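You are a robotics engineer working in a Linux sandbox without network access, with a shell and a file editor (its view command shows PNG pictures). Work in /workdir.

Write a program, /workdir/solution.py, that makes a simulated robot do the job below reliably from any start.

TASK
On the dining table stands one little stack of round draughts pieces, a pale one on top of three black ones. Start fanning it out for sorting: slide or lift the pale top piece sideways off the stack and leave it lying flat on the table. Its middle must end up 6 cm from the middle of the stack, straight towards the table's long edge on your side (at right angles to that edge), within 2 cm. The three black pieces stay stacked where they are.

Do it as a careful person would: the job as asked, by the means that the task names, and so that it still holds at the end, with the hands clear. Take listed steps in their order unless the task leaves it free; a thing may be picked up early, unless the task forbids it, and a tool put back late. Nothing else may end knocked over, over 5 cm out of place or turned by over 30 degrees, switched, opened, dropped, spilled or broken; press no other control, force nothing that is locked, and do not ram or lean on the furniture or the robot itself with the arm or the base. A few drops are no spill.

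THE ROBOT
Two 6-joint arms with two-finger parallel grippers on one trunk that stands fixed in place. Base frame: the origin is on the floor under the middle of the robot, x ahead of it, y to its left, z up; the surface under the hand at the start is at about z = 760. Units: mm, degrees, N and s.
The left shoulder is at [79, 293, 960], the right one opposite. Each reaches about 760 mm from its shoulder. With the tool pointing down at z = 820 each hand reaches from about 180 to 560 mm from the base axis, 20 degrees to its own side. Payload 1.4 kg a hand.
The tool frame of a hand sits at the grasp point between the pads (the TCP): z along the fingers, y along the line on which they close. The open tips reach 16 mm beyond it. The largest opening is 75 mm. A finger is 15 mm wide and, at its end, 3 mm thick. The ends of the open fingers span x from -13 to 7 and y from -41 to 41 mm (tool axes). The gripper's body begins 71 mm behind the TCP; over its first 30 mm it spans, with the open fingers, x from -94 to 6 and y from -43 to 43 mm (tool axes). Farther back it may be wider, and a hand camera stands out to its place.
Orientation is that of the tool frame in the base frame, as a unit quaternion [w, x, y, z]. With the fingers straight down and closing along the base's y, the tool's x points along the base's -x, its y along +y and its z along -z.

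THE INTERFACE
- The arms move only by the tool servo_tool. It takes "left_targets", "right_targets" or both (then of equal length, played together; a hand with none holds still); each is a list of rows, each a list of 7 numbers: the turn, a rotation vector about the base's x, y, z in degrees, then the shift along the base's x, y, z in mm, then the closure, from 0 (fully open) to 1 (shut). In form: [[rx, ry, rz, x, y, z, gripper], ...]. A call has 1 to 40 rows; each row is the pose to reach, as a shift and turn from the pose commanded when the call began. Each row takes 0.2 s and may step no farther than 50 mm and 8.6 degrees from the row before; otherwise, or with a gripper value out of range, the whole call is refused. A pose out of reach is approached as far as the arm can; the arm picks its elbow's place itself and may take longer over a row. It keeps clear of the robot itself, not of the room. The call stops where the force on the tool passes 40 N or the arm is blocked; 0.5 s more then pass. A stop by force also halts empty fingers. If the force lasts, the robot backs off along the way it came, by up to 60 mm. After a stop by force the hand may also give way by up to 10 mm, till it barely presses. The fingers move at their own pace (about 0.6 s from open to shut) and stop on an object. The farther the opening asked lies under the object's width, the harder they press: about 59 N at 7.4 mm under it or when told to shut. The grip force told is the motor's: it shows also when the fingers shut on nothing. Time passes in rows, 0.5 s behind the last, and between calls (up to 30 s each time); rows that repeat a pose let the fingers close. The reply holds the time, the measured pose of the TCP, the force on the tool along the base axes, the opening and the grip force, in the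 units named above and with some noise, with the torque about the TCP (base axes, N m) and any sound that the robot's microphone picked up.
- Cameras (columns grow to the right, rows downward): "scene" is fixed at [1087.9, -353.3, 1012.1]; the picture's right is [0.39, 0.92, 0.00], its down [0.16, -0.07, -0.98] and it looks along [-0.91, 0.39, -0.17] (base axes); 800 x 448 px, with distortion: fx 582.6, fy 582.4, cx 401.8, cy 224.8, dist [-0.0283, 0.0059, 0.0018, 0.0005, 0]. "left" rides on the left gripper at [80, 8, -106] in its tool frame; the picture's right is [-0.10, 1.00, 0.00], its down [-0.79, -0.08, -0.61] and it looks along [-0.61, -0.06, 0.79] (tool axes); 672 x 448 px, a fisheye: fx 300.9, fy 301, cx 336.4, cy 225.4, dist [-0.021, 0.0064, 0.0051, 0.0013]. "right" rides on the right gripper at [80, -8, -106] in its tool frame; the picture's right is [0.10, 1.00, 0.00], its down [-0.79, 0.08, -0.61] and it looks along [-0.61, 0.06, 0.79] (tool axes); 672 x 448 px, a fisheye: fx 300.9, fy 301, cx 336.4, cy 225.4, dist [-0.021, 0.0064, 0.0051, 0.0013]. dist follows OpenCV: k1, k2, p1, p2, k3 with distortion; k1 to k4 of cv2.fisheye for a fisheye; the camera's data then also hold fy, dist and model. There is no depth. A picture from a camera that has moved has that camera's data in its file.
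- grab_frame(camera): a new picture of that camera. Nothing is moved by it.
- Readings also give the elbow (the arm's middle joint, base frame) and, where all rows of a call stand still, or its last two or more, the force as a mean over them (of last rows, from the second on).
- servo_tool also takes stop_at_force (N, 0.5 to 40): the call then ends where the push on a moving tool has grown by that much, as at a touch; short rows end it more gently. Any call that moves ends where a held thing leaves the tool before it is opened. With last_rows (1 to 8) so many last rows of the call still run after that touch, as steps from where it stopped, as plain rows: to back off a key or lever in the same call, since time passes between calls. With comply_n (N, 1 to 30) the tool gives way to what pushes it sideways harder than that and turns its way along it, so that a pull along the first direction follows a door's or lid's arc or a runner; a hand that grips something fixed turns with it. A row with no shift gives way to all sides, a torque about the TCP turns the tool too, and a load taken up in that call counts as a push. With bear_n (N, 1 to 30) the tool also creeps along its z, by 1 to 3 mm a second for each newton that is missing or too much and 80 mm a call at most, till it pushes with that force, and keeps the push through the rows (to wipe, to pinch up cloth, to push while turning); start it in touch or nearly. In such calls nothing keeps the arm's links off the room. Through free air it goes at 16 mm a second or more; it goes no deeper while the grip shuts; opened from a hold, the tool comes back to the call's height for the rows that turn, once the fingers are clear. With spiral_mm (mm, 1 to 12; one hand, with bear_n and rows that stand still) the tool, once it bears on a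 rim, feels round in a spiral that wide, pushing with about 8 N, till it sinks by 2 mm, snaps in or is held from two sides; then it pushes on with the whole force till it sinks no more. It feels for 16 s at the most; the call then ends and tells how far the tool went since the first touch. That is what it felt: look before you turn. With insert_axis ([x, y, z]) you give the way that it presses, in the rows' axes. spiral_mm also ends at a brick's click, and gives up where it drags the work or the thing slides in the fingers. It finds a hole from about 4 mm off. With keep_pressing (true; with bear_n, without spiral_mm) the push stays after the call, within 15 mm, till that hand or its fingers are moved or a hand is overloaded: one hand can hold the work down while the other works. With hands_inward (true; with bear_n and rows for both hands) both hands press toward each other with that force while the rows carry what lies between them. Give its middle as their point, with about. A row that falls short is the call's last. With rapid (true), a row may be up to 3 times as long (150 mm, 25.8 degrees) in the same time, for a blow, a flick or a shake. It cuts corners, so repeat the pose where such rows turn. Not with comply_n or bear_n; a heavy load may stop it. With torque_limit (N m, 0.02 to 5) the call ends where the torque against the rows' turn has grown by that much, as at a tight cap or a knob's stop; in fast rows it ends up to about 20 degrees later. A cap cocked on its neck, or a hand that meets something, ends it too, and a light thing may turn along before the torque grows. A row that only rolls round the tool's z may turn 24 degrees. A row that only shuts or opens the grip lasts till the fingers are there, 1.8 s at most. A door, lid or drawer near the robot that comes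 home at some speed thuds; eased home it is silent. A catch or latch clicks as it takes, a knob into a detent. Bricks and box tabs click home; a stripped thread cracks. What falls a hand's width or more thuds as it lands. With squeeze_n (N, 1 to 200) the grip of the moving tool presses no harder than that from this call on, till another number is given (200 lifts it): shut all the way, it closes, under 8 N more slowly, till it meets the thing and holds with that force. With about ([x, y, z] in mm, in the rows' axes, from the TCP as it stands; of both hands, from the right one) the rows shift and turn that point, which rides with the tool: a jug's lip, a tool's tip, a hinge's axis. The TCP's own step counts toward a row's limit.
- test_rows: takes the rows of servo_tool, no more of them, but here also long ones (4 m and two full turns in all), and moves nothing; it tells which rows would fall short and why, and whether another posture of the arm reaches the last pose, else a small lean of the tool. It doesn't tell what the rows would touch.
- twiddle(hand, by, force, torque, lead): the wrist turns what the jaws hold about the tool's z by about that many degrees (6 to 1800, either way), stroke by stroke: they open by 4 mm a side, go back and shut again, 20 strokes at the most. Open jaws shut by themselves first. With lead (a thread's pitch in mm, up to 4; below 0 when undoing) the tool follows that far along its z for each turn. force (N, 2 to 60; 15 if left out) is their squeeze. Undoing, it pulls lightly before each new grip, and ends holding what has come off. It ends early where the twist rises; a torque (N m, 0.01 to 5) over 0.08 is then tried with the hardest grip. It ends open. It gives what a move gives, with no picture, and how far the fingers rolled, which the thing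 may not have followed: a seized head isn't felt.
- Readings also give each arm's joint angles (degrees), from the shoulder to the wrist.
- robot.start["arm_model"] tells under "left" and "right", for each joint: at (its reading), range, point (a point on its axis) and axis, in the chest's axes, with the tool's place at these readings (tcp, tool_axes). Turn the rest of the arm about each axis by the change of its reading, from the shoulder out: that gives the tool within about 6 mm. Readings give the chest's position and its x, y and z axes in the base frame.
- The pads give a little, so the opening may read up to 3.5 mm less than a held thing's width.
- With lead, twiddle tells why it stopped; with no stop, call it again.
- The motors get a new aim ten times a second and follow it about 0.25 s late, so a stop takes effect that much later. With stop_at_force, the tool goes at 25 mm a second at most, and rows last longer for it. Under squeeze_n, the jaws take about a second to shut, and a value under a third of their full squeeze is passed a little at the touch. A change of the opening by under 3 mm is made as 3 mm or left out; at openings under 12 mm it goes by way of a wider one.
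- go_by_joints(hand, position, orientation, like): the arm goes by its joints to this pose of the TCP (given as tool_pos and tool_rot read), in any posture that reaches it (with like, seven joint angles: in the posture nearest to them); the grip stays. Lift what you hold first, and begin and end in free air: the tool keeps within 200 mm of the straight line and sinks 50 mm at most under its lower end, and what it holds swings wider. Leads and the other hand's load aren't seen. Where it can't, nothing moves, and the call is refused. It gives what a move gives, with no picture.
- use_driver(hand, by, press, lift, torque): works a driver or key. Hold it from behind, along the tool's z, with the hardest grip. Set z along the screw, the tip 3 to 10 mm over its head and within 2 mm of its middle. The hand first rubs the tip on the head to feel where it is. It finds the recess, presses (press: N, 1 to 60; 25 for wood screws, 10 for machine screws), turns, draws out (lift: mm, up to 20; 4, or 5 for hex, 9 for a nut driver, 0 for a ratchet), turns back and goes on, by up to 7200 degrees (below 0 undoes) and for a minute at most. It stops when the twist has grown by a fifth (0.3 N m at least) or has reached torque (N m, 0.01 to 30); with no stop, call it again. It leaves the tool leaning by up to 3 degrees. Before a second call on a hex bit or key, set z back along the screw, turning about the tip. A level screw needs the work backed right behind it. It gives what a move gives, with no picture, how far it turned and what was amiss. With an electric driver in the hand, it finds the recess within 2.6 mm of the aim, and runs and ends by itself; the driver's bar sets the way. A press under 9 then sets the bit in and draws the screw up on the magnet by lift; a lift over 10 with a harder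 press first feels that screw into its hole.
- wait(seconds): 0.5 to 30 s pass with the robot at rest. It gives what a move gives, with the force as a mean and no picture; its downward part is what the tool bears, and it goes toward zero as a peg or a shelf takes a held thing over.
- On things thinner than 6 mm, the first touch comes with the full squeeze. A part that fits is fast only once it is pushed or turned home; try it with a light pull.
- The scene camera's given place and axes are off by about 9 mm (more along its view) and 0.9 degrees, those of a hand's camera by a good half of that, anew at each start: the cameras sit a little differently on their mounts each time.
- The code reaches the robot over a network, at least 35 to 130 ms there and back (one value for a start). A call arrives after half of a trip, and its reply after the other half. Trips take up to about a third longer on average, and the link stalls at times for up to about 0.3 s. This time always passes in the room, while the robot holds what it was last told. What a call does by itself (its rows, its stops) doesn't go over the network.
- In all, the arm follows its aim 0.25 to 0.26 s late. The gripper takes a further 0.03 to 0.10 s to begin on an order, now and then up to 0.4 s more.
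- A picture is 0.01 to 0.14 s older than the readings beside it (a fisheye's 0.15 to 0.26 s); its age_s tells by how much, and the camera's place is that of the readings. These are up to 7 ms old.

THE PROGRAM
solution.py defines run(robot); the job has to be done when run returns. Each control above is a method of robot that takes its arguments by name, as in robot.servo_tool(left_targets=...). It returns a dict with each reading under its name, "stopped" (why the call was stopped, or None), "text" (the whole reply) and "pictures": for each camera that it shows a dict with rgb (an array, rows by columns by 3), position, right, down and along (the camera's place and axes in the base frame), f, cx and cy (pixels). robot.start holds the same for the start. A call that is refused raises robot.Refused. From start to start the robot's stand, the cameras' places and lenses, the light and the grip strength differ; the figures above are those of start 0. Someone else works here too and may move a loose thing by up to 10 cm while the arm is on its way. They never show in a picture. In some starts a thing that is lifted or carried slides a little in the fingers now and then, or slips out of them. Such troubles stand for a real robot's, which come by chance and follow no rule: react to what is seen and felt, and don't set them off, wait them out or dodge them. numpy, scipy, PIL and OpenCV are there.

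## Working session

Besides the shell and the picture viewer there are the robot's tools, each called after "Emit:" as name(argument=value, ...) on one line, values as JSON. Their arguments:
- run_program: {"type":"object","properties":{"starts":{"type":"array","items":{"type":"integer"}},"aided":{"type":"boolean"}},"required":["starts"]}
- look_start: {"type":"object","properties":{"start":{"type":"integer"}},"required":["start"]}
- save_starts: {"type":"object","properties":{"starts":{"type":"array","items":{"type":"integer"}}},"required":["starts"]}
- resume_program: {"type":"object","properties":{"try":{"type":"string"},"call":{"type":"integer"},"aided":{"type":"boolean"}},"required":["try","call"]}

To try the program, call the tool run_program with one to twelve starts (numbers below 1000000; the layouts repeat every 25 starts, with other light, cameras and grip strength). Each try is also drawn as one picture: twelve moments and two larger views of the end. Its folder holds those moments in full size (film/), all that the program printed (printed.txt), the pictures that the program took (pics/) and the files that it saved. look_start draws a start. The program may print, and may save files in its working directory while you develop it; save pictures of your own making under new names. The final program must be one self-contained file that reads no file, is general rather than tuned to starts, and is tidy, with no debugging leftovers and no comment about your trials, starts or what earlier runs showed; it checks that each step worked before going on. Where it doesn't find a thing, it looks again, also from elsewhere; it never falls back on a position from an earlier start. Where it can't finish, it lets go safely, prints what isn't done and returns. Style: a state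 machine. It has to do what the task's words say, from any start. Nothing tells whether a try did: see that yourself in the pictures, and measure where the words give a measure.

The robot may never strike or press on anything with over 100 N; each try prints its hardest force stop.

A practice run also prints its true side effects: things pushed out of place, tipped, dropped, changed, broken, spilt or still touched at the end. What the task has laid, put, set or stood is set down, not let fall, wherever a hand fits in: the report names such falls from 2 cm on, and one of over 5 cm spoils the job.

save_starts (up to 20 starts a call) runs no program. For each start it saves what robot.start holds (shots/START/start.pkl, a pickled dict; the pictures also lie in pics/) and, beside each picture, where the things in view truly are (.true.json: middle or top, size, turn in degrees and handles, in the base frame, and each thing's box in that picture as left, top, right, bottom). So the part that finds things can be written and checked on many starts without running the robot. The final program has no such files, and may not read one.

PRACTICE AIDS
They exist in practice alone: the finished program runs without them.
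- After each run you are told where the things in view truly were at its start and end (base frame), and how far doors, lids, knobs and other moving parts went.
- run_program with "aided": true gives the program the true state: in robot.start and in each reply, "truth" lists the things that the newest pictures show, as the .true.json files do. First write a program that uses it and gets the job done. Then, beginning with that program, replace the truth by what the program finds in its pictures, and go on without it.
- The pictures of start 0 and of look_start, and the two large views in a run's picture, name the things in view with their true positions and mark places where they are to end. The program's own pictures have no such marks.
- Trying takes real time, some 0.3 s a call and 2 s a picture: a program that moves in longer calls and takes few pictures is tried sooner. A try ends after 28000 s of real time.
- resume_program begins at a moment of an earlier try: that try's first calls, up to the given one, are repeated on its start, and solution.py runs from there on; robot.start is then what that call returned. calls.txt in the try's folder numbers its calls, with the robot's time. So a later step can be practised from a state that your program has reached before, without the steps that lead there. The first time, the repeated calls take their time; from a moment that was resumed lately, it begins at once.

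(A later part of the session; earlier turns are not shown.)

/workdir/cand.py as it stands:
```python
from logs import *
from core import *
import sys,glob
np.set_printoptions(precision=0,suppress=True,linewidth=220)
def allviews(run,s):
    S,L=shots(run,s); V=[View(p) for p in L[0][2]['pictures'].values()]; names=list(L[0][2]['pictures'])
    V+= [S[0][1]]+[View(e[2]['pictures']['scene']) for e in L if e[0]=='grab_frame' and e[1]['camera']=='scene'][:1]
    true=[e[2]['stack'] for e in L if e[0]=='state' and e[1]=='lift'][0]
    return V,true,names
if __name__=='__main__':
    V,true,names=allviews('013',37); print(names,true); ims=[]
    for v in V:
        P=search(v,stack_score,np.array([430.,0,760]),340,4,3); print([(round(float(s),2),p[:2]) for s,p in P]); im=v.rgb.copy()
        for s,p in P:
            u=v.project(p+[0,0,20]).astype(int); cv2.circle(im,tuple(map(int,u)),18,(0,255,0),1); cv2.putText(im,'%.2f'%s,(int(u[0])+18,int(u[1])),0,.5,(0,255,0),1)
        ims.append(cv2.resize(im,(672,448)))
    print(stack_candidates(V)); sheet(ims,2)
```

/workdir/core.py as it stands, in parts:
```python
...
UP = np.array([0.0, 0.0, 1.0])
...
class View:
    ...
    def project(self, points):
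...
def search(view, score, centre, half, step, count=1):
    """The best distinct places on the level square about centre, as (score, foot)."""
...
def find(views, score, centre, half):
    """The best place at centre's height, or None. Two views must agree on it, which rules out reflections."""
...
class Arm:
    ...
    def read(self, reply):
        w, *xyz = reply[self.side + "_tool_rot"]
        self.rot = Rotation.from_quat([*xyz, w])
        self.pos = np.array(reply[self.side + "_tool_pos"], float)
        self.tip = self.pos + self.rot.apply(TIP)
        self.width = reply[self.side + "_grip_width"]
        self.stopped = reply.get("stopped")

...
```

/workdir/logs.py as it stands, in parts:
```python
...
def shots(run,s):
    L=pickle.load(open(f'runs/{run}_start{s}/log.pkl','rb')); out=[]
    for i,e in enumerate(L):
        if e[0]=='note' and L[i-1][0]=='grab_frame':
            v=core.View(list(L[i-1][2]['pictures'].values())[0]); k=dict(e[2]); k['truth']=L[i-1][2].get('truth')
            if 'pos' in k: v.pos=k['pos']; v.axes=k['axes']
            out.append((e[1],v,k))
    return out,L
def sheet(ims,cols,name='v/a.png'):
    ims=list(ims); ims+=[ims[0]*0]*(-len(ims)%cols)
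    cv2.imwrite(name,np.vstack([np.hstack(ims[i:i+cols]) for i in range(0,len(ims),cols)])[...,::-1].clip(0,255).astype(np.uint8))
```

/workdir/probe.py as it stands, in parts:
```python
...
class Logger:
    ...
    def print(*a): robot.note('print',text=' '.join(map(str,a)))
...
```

Emit:
run_program(starts=[6,10,11,12,13])

```text
start 6: the program ran to its end; ended at 150 s after 105 calls; force stops 0; side effects: none; picture: runs/015_start6/film.png
truly, at the start (base frame, mm): pale draughts piece middle [495.0, 14.0, 791.0], turned -135.0 degrees; dining table top [453.0, -42.0, 760.0], turned -135.0 degrees; dark draughts piece middle [495.0, 14.0, 782.0], turned -135.0 degrees; lighter trigger middle [303.0, 286.0, 789.0], slid to -0.0 (shut 0.0, open 4.0); dark draughts piece middle [495.0, 14.0, 773.0], turned -135.0 degrees; dark draughts piece middle [495.0, 14.0, 764.0], turned -135.0 degrees; long gas lighter middle [326.0, 270.0, 772.0], turned -35.0 degrees; three-two domino middle [136.0, 316.0, 764.0], turned -120.0 degrees; double-one domino middle [171.0, 378.0, 764.0], turned 134.0 degrees; five-one domino middle [116.0, 353.0, 764.0], turned -134.0 degrees; double-five domino middle [204.0, 440.0, 764.0], turned 121.0 degrees; three-one domino middle [159.0, 438.0, 764.0], turned 102.0 degrees; double-three domino middle [123.0, 411.0, 764.0], turned -85.0 degrees; pale draughts piece middle [345.0, 536.0, 776.0], turned 139.0 degrees; lantern wick knob middle [783.0, 37.0, 782.0], turned to 0.0 degrees (shut 0.0, open 120.0); two-one domino middle [189.0, 504.0, 764.0], turned 116.0 degrees
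truly, at the end (base frame, mm): pale draughts piece middle [456.0, -26.0, 764.0], turned -134.0 degrees; dining table top [453.0, -42.0, 760.0], turned -135.0 degrees; dark draughts piece middle [495.0, 14.0, 782.0], turned -135.0 degrees; dark draughts piece middle [495.0, 14.0, 773.0], turned -135.0 degrees; dark draughts piece middle [495.0, 14.0, 764.0], turned -135.0 degrees; lighter trigger middle [303.0, 286.0, 789.0], slid to -0.0 (shut 0.0, open 4.0); long gas lighter middle [326.0, 270.0, 772.0], turned -35.0 degrees; double-five domino middle [204.0, 440.0, 764.0], turned 121.0 degrees; double-one domino middle [171.0, 378.0, 764.0], turned 134.0 degrees; three-one domino middle [159.0, 438.0, 764.0], turned 102.0 degrees; pale draughts piece middle [345.0, 536.0, 776.0], turned 139.0 degrees; two-one domino middle [189.0, 504.0, 764.0], turned 116.0 degrees; three-two domino middle [136.0, 316.0, 764.0], turned -120.0 degrees; double-three domino middle [123.0, 411.0, 764.0], turned -85.0 degrees; five-one domino middle [116.0, 353.0, 764.0], turned -134.0 degrees; one-blank domino middle [150.0, 502.0, 764.0], turned 107.0 degrees
truly, parts that move: lighter trigger slides from 0 (shut) to 4 (open) mm: -0 at the start, -0 to -0 on the way, -0 at the end; lantern wick knob turns from 0 (shut) to 120 (open) degrees: 0 at the start, 0 to 0 on the way, 0 at the end
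MODE ('put', 75, 56)
Done: the pale piece lies flat, 55 mm from the stack and 6 mm from its goal.

start 10: the program ran to its end; ended at 123 s after 87 calls; force stops 0; side effects: none; picture: runs/015_start10/film.png
truly, at the start (base frame, mm): pale draughts piece middle [424.0, 85.0, 791.0], turned -135.0 degrees; dining table top [382.0, 28.0, 760.0], turned -135.0 degrees; dark draughts piece middle [424.0, 85.0, 782.0], turned -135.0 degrees; dark draughts piece middle [424.0, 85.0, 773.0], turned -135.0 degrees; dark draughts piece middle [424.0, 85.0, 764.0], turned -135.0 degrees; lighter trigger middle [233.0, 357.0, 789.0], slid to -0.0 (shut 0.0, open 4.0); long gas lighter middle [256.0, 341.0, 772.0], turned -35.0 degrees; double-one domino middle [100.0, 449.0, 764.0], turned 134.0 degrees; bread roll middle [661.0, -272.0, 791.0]; double-five domino middle [133.0, 510.0, 764.0], turned 121.0 degrees; lantern wick knob middle [712.0, 108.0, 782.0], turned to 0.0 degrees (shut 0.0, open 120.0); storm lantern globe middle [770.0, 148.0, 881.0], slid to -0.0 (shut 0.0, open 40.0); three-one domino middle [88.0, 509.0, 764.0], turned 102.0 degrees; double-three domino middle [53.0, 482.0, 764.0], turned -85.0 degrees
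truly, at the end (base frame, mm): pale draughts piece middle [385.0, 44.0, 764.0], turned -135.0 degrees; dining table top [382.0, 28.0, 760.0], turned -135.0 degrees; dark draughts piece middle [424.0, 85.0, 782.0], turned -135.0 degrees; dark draughts piece middle [424.0, 85.0, 773.0], turned -135.0 degrees; dark draughts piece middle [424.0, 85.0, 764.0], turned -135.0 degrees; lighter trigger middle [233.0, 357.0, 789.0], slid to -0.0 (shut 0.0, open 4.0); long gas lighter middle [256.0, 341.0, 772.0], turned -35.0 degrees; double-one domino middle [100.0, 449.0, 764.0], turned 134.0 degrees; double-five domino middle [133.0, 510.0, 764.0], turned 121.0 degrees; pale draughts piece middle [274.0, 607.0, 776.0], turned 139.0 degrees; three-one domino middle [88.0, 509.0, 764.0], turned 102.0 degrees; two-one domino middle [118.0, 574.0, 764.0], turned 116.0 degrees; double-three domino middle [53.0, 482.0, 764.0], turned -85.0 degrees; pale draughts piece middle [271.0, 659.0, 776.0], turned -146.0 degrees; pale draughts piece middle [324.0, 663.0, 776.0], turned 162.0 degrees; one-blank domino middle [79.0, 573.0, 764.0], turned 107.0 degrees
truly, parts that move: lighter trigger slides from 0 (shut) to 4 (open) mm: -0 at the start, -0 to -0 on the way, -0 at the end; lantern wick knob turns from 0 (shut) to 120 (open) degrees: 0 at the start, 0 to 0 on the way, 0 at the end; storm lantern globe slides from 0 (shut) to 40 (open) mm: -0 at the start, -0 to -0 on the way, -0 at the end
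MODE ('put', 45, 50)
Done: the pale piece lies flat, 57 mm from the stack and 4 mm from its goal.

start 11: the program ran to its end; ended at 108 s after 68 calls; force stops 0; side effects: none; picture: runs/015_start11/film.png
truly, at the start (base frame, mm): pale draughts piece middle [460.0, 50.0, 791.0], turned -135.0 degrees; dining table top [417.0, -7.0, 760.0], turned -135.0 degrees; dark draughts piece middle [460.0, 50.0, 782.0], turned -135.0 degrees; dark draughts piece middle [460.0, 50.0, 773.0], turned -135.0 degrees; lighter trigger middle [268.0, 322.0, 789.0], slid to -0.0 (shut 0.0, open 4.0); dark draughts piece middle [460.0, 50.0, 764.0], turned -135.0 degrees; long gas lighter middle [291.0, 305.0, 772.0], turned -35.0 degrees; double-one domino middle [136.0, 413.0, 764.0], turned 134.0 degrees; double-five domino middle [168.0, 475.0, 764.0], turned 121.0 degrees
truly, at the end (base frame, mm): pale draughts piece middle [420.0, 11.0, 764.0], turned -119.0 degrees; dining table top [417.0, -7.0, 760.0], turned -135.0 degrees; dark draughts piece middle [462.0, 49.0, 782.0], turned -131.0 degrees; dark draughts piece middle [460.0, 50.0, 773.0], turned -135.0 degrees; dark draughts piece middle [460.0, 50.0, 764.0], turned -135.0 degrees; lighter trigger middle [268.0, 322.0, 789.0], slid to -0.0 (shut 0.0, open 4.0); long gas lighter middle [291.0, 305.0, 772.0], turned -35.0 degrees; double-five domino middle [168.0, 475.0, 764.0], turned 121.0 degrees; double-one domino middle [136.0, 413.0, 764.0], turned 134.0 degrees; pale draughts piece middle [310.0, 571.0, 776.0], turned 139.0 degrees; three-one domino middle [124.0, 474.0, 764.0], turned 102.0 degrees; two-one domino middle [154.0, 539.0, 764.0], turned 116.0 degrees;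 pale draughts piece middle [306.0, 624.0, 776.0], turned -146.0 degrees; pale draughts piece middle [359.0, 628.0, 776.0], turned 162.0 degrees; lantern wick knob middle [748.0, 72.0, 782.0], turned to 0.0 degrees (shut 0.0, open 120.0); tall candle middle [629.0, 530.0, 880.0], turned -135.0 degrees
truly, parts that move: lighter trigger slides from 0 (shut) to 4 (open) mm: -0 at the start, -0 to -0 on the way, -0 at the end; lantern wick knob turns from 0 (shut) to 120 (open) degrees: 0 at the start, 0 to 0 on the way, 0 at the end; storm lantern globe slides from 0 (shut) to 40 (open) mm: -0 at the start, -0 to -0 on the way, -0 at the end
MODE ('put', -60, 45)
Done: the pale piece lies flat, 57 mm from the stack and 3 mm from its goal.

start 12: the program ran to its end; ended at 107 s after 68 calls; force stops 0; side effects: none; picture: runs/015_start12/film.png
truly, at the start (base frame, mm): pale draughts piece middle [495.0, 14.0, 791.0], turned -135.0 degrees; dining table top [453.0, -42.0, 760.0], turned -135.0 degrees; dark draughts piece middle [495.0, 14.0, 782.0], turned -135.0 degrees; lighter trigger middle [303.0, 286.0, 789.0], slid to -0.0 (shut 0.0, open 4.0); long gas lighter middle [326.0, 270.0, 772.0], turned -35.0 degrees; dark draughts piece middle [495.0, 14.0, 773.0], turned -135.0 degrees; dark draughts piece middle [495.0, 14.0, 764.0], turned -135.0 degrees; three-two domino middle [136.0, 316.0, 764.0], turned -120.0 degrees; five-one domino middle [116.0, 353.0, 764.0], turned -134.0 degrees; double-one domino middle [171.0, 378.0, 764.0], turned 134.0 degrees; double-three domino middle [123.0, 411.0, 764.0], turned -85.0 degrees; double-five domino middle [204.0, 440.0, 764.0], turned 121.0 degrees; three-one domino middle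 [159.0, 438.0, 764.0], turned 102.0 degrees
truly, at the end (base frame, mm): pale draughts piece middle [456.0, -26.0, 764.0], turned -120.0 degrees; dining table top [453.0, -42.0, 760.0], turned -135.0 degrees; dark draughts piece middle [495.0, 14.0, 782.0], turned -135.0 degrees; dark draughts piece middle [495.0, 14.0, 773.0], turned -135.0 degrees; dark draughts piece middle [495.0, 14.0, 764.0], turned -135.0 degrees; lighter trigger middle [303.0, 286.0, 789.0], slid to -0.0 (shut 0.0, open 4.0); long gas lighter middle [326.0, 270.0, 772.0], turned -35.0 degrees; double-five domino middle [204.0, 440.0, 764.0], turned 121.0 degrees; double-one domino middle [171.0, 378.0, 764.0], turned 134.0 degrees; three-one domino middle [159.0, 438.0, 764.0], turned 102.0 degrees; pale draughts piece middle [345.0, 536.0, 776.0], turned 139.0 degrees; two-one domino middle [189.0, 504.0, 764.0], turned 116.0 degrees; three-two domino middle [136.0, 316.0, 764.0], turned -120.0 degrees; double-three domino middle [123.0, 411.0, 764.0], turned -85.0 degrees; five-one domino middle [116.0, 353.0, 764.0], turned -134.0 degrees; one-blank domino middle [150.0, 502.0, 764.0], turned 107.0 degrees
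truly, parts that move: lighter trigger slides from 0 (shut) to 4 (open) mm: -0 at the start, -0 to -0 on the way, -0 at the end
MODE ('put', 0, 90)
Done: the pale piece lies flat, 55 mm from the stack and 5 mm from its goal.

start 13: the program ran to its end; ended at 78 s after 57 calls; force stops 0; side effects: none; picture: runs/015_start13/film.png
truly, at the start (base frame, mm): pale draughts piece middle [424.0, 85.0, 791.0], turned -135.0 degrees; dining table top [382.0, 28.0, 760.0], turned -135.0 degrees; dark draughts piece middle [424.0, 85.0, 782.0], turned -135.0 degrees; lighter trigger middle [233.0, 357.0, 789.0], slid to -0.0 (shut 0.0, open 4.0); dark draughts piece middle [424.0, 85.0, 773.0], turned -135.0 degrees; dark draughts piece middle [424.0, 85.0, 764.0], turned -135.0 degrees; long gas lighter middle [256.0, 341.0, 772.0], turned -35.0 degrees; bread roll middle [661.0, -272.0, 791.0]; double-one domino middle [100.0, 449.0, 764.0], turned 134.0 degrees; double-five domino middle [133.0, 510.0, 764.0], turned 121.0 degrees; three-one domino middle [88.0, 509.0, 764.0], turned 102.0 degrees; pale draughts piece middle [275.0, 607.0, 776.0], turned 139.0 degrees; bread tray middle [742.0, -276.0, 782.0], turned -45.0 degrees; tall candle middle [594.0, 566.0, 880.0], turned -135.0 degrees; lantern wick knob middle [712.0, 108.0, 782.0], turned to 0.0 degrees (shut 0.0, open 120.0); bread roll middle [781.0, -237.0, 791.0]
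truly, at the end (base frame, mm): pale draughts piece middle [422.0, 136.0, 764.0], turned -132.0 degrees; dining table top [382.0, 28.0, 760.0], turned -135.0 degrees; dark draughts piece middle [424.0, 84.0, 782.0], turned -135.0 degrees; dark draughts piece middle [424.0, 85.0, 773.0], turned -135.0 degrees; dark draughts piece middle [424.0, 85.0, 764.0], turned -135.0 degrees; lighter trigger middle [233.0, 357.0, 789.0], slid to -0.0 (shut 0.0, open 4.0); long gas lighter middle [256.0, 341.0, 772.0], turned -35.0 degrees; double-one domino middle [100.0, 449.0, 764.0], turned 134.0 degrees; double-five domino middle [133.0, 510.0, 764.0], turned 121.0 degrees; pale draughts piece middle [275.0, 607.0, 776.0], turned 139.0 degrees; three-one domino middle [88.0, 509.0, 764.0], turned 102.0 degrees; lantern wick knob middle [712.0, 108.0, 782.0], turned to 0.0 degrees (shut 0.0, open 120.0); two-one domino middle [118.0, 574.0, 764.0], turned 116.0 degrees; pale draughts piece middle [271.0, 659.0, 776.0], turned -146.0 degrees; pale draughts piece middle [324.0, 663.0, 776.0], turned 162.0 degrees; one-blank domino middle [79.0, 573.0, 764.0], turned 107.0 degrees
truly, parts that move: lighter trigger slides from 0 (shut) to 4 (open) mm: -0 at the start, -0 to -0 on the way, -0 at the end; lantern wick knob turns from 0 (shut) to 120 (open) degrees: 0 at the start, 0 to 0 on the way, 0 at the end; storm lantern globe slides from 0 (shut) to 40 (open) mm: -0 at the start, -0 to -0 on the way, -0 at the end
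MODE ('put', -130, 50)
Not done: the pale piece isn't confirmed at its place beside an intact stack (the pale piece isn't to be seen lying flat).
```

```bash
cd /workdir && cat logs.py; cat cand2.py | head -60
```

```text
import pickle,numpy as np,cv2,core
def shots(run,s):
    L=pickle.load(open(f'runs/{run}_start{s}/log.pkl','rb')); out=[]
    for i,e in enumerate(L):
        if e[0]=='note' and L[i-1][0]=='grab_frame':
            v=core.View(list(L[i-1][2]['pictures'].values())[0]); k=dict(e[2]); k['truth']=L[i-1][2].get('truth')
            if 'pos' in k: v.pos=k['pos']; v.axes=k['axes']
            out.append((e[1],v,k))
    return out,L
def sheet(ims,cols,name='v/a.png'):
    ims=list(ims); ims+=[ims[0]*0]*(-len(ims)%cols)
    cv2.imwrite(name,np.vstack([np.hstack(ims[i:i+cols]) for i in range(0,len(ims),cols)])[...,::-1].clip(0,255).astype(np.uint8))
from cand import *
np.set_printoptions(precision=2)
for d in sorted(glob.glob('runs/01[0-3]_start*')):
    run,s=d[5:].split('_start'); V,true,names=allviews(run,s); V=V[1:]
    sc=[];fl=[]
    for v in V:
        P=[(a,p) for a,p in search(v,stack_score,np.array([430.,0,760]),340,4,3) if 250<span(p-ARM_BASE['right'])<700]
        sc.append(max([a for a,p in P if span(p-true)<50],default=0)); fl.append(max([a for a,p in P if span(p-true)>=50],default=0))
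    C=stack_candidates(V); e=edge_direction(V)
    print(run,s,np.array(sc),np.array(fl),[int(span(c-true)) for c in C[:2]],None if e is None else round(np.degrees(np.arctan2(-e[1],-e[0]))-45,1))
```

```bash
cd /workdir && cat > t15.py <<'EOF'
from logs import *
from core import *
S,L=shots('015',13)
C=[(v,k) for t,v,k in S if t=='check']
ims=[]
for i in range(0,len(C),2):
    views=[C[i][0],C[i+1][0]]; st=C[i][1]['foot']
    darks=find(views,dark_score,st,16); d2=find(views,dark_score,st,120)
    true=st+np.array([-2,51,0])
    out=[]
    for v in views:
        sc,f=search(v,piece_score,true,20,0.5)[0]
        sd,fd=search(v,dark_score,st,16,0.5)[0]
        out.append((round(float(sc),2),(f-true).round(1)[:2],round(float(sd),2),(fd-st).round(1)[:2]))
        uv=v.project(true).astype(int); im=np.pad(v.rgb,((100,100),(100,100),(0,0)))
        ims.append(cv2.resize(im[uv[1]+30:uv[1]+170,uv[0]+10:uv[0]+190],None,fx=2,fy=2,interpolation=cv2.INTER_CUBIC))
    print(i//2,darks is not None,d2 is not None,out)
sheet(ims,4)
EOF
python t15.py
```

```text
0 False False [(0.35, array([-3.,  6.]), 0.63, array([-12.5, -16. ])), (0.34, array([-1.5,  3.5]), 0.69, array([-3.5, -2. ]))]
1 False False [(0.37, array([ 16.5, -11.5]), 0.57, array([-5., -4.])), (0.37, array([-3. ,  2.5]), 0.64, array([-6.5, -2. ]))]
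2 False False [(0.3, array([  7.5, -20. ]), 0.42, array([-5., -6.])), (0.27, array([-4.,  3.]), 0.52, array([-11.5, -16. ]))]
3 True True [(0.38, array([ 0.5, -3.5]), 0.8, array([-2. , -0.5])), (0.58, array([-3.5,  2. ]), 0.79, array([-2.5, -2. ]))]
4 True True [(0.37, array([ 19.5, -11.5]), 0.72, array([-2.5, -6. ])), (0.44, array([-3.5,  2. ]), 0.8, array([-3., -4.]))]
```

View /workdir/v/a.png

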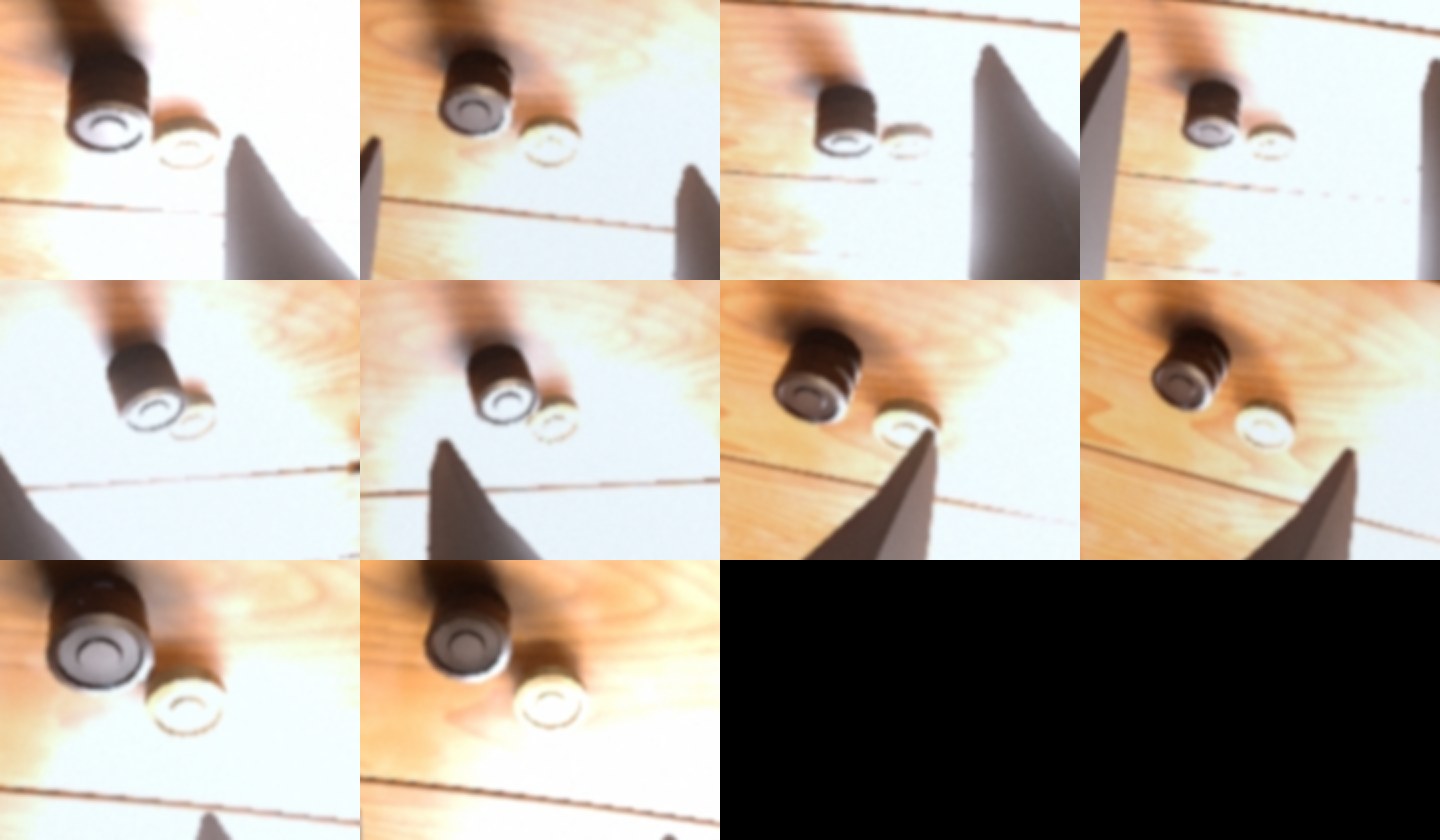

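```bash
cd /workdir && cat > t16.py <<'EOF'
from logs import *
from core import *
import glob,sys
def best(views,score,centre,half):
    b=-1
    for view, other in (views, views[::-1]):
        for _, rough in search(view, score, centre, half, 2, 3):
            value, foot = search(view, score, rough, 2, 0.5)[0]
            ov, of = search(other, score, foot, 8, 0.5)[0]
            b=max(b,min(value,ov))
    return b
for d in sorted(sum([glob.glob(f'runs/{r}_start*') for r in sys.argv[1:]],[])):
    run,s=d[5:].split('_start')
    S,L=shots(run,s)
    C=[(v,k) for t,v,k in S if t=='check']
    o=[]
    for i in range(0,len(C)-1,2):
        views=[C[i][0],C[i+1][0]]; st=C[i][1]['foot']
        o.append('%.2f/%.2f'%(best(views,piece_score,st+27*UP,20),best(views,dark_score,st,16)))
    print(run,s,*o)
EOF
python t16.py 010 011 013 015
```

```text
010 0 0.25/0.87
010 1 0.19/0.82
010 2 0.19/0.85
010 9 0.17/0.77
011 14 0.15/0.84 0.21/0.80
011 15 0.26/0.87 0.28/0.81 0.33/0.82 0.27/0.85
011 16 0.22/0.81
011 17 0.24/0.89 0.26/0.85
011 18 0.24/0.84
011 19 0.14/0.86
011 20 0.21/0.84
011 21 0.28/0.81
011 22 0.26/0.81
011 23 0.15/0.86
011 24 0.22/0.82
011 25 0.26/0.91
013 26 0.29/0.85
013 27 0.27/0.81
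013 28 0.28/0.85
013 29 0.23/0.89
013 30 0.29/0.83
013 31 0.29/0.77
013 32 0.26/0.88
013 33 0.19/0.86
013 34 0.32/0.82
013 35 0.13/0.84
013 36 0.24/0.89
013 37 0.13/0.79
015 10 0.16/0.73 0.21/0.73
015 11 0.23/0.78 0.26/0.78
015 12 0.25/0.84 0.25/0.86
015 13 0.33/0.59 0.17/0.57 0.20/0.48 0.41/0.79 0.29/0.72
015 6 0.28/0.86 0.27/0.85 0.28/0.82
```

```bash
cd /workdir && cp core.py solution.py && (python -m pyflakes solution.py 2>&1 | head -3); awk 'length>120{print FILENAME": "FNR": "length}' solution.py; python - <<'EOF'
import ast,re,collections
s=open('/workdir/solution.py').read(); t=ast.parse(s)
names=[n.name for n in ast.walk(t) if isinstance(n,(ast.FunctionDef,ast.ClassDef))]+[x.id for n in t.body if isinstance(n,ast.Assign) for x in ast.walk(n.targets[0]) if isinstance(x,ast.Name)]
print('used once:',[n for n in names if len(re.findall(r'\b'+n+r'\b',s))<2])
print('file io:',re.findall(r'open\(|pickle|truth|np\.load|imread|imwrite',s))
EOF
md5sum solution.py
```

```text
python3.13: No module named pyflakes
used once: []
file io: []
28da5b45b4221f4e4bf9d1872c6659a4  solution.py
```

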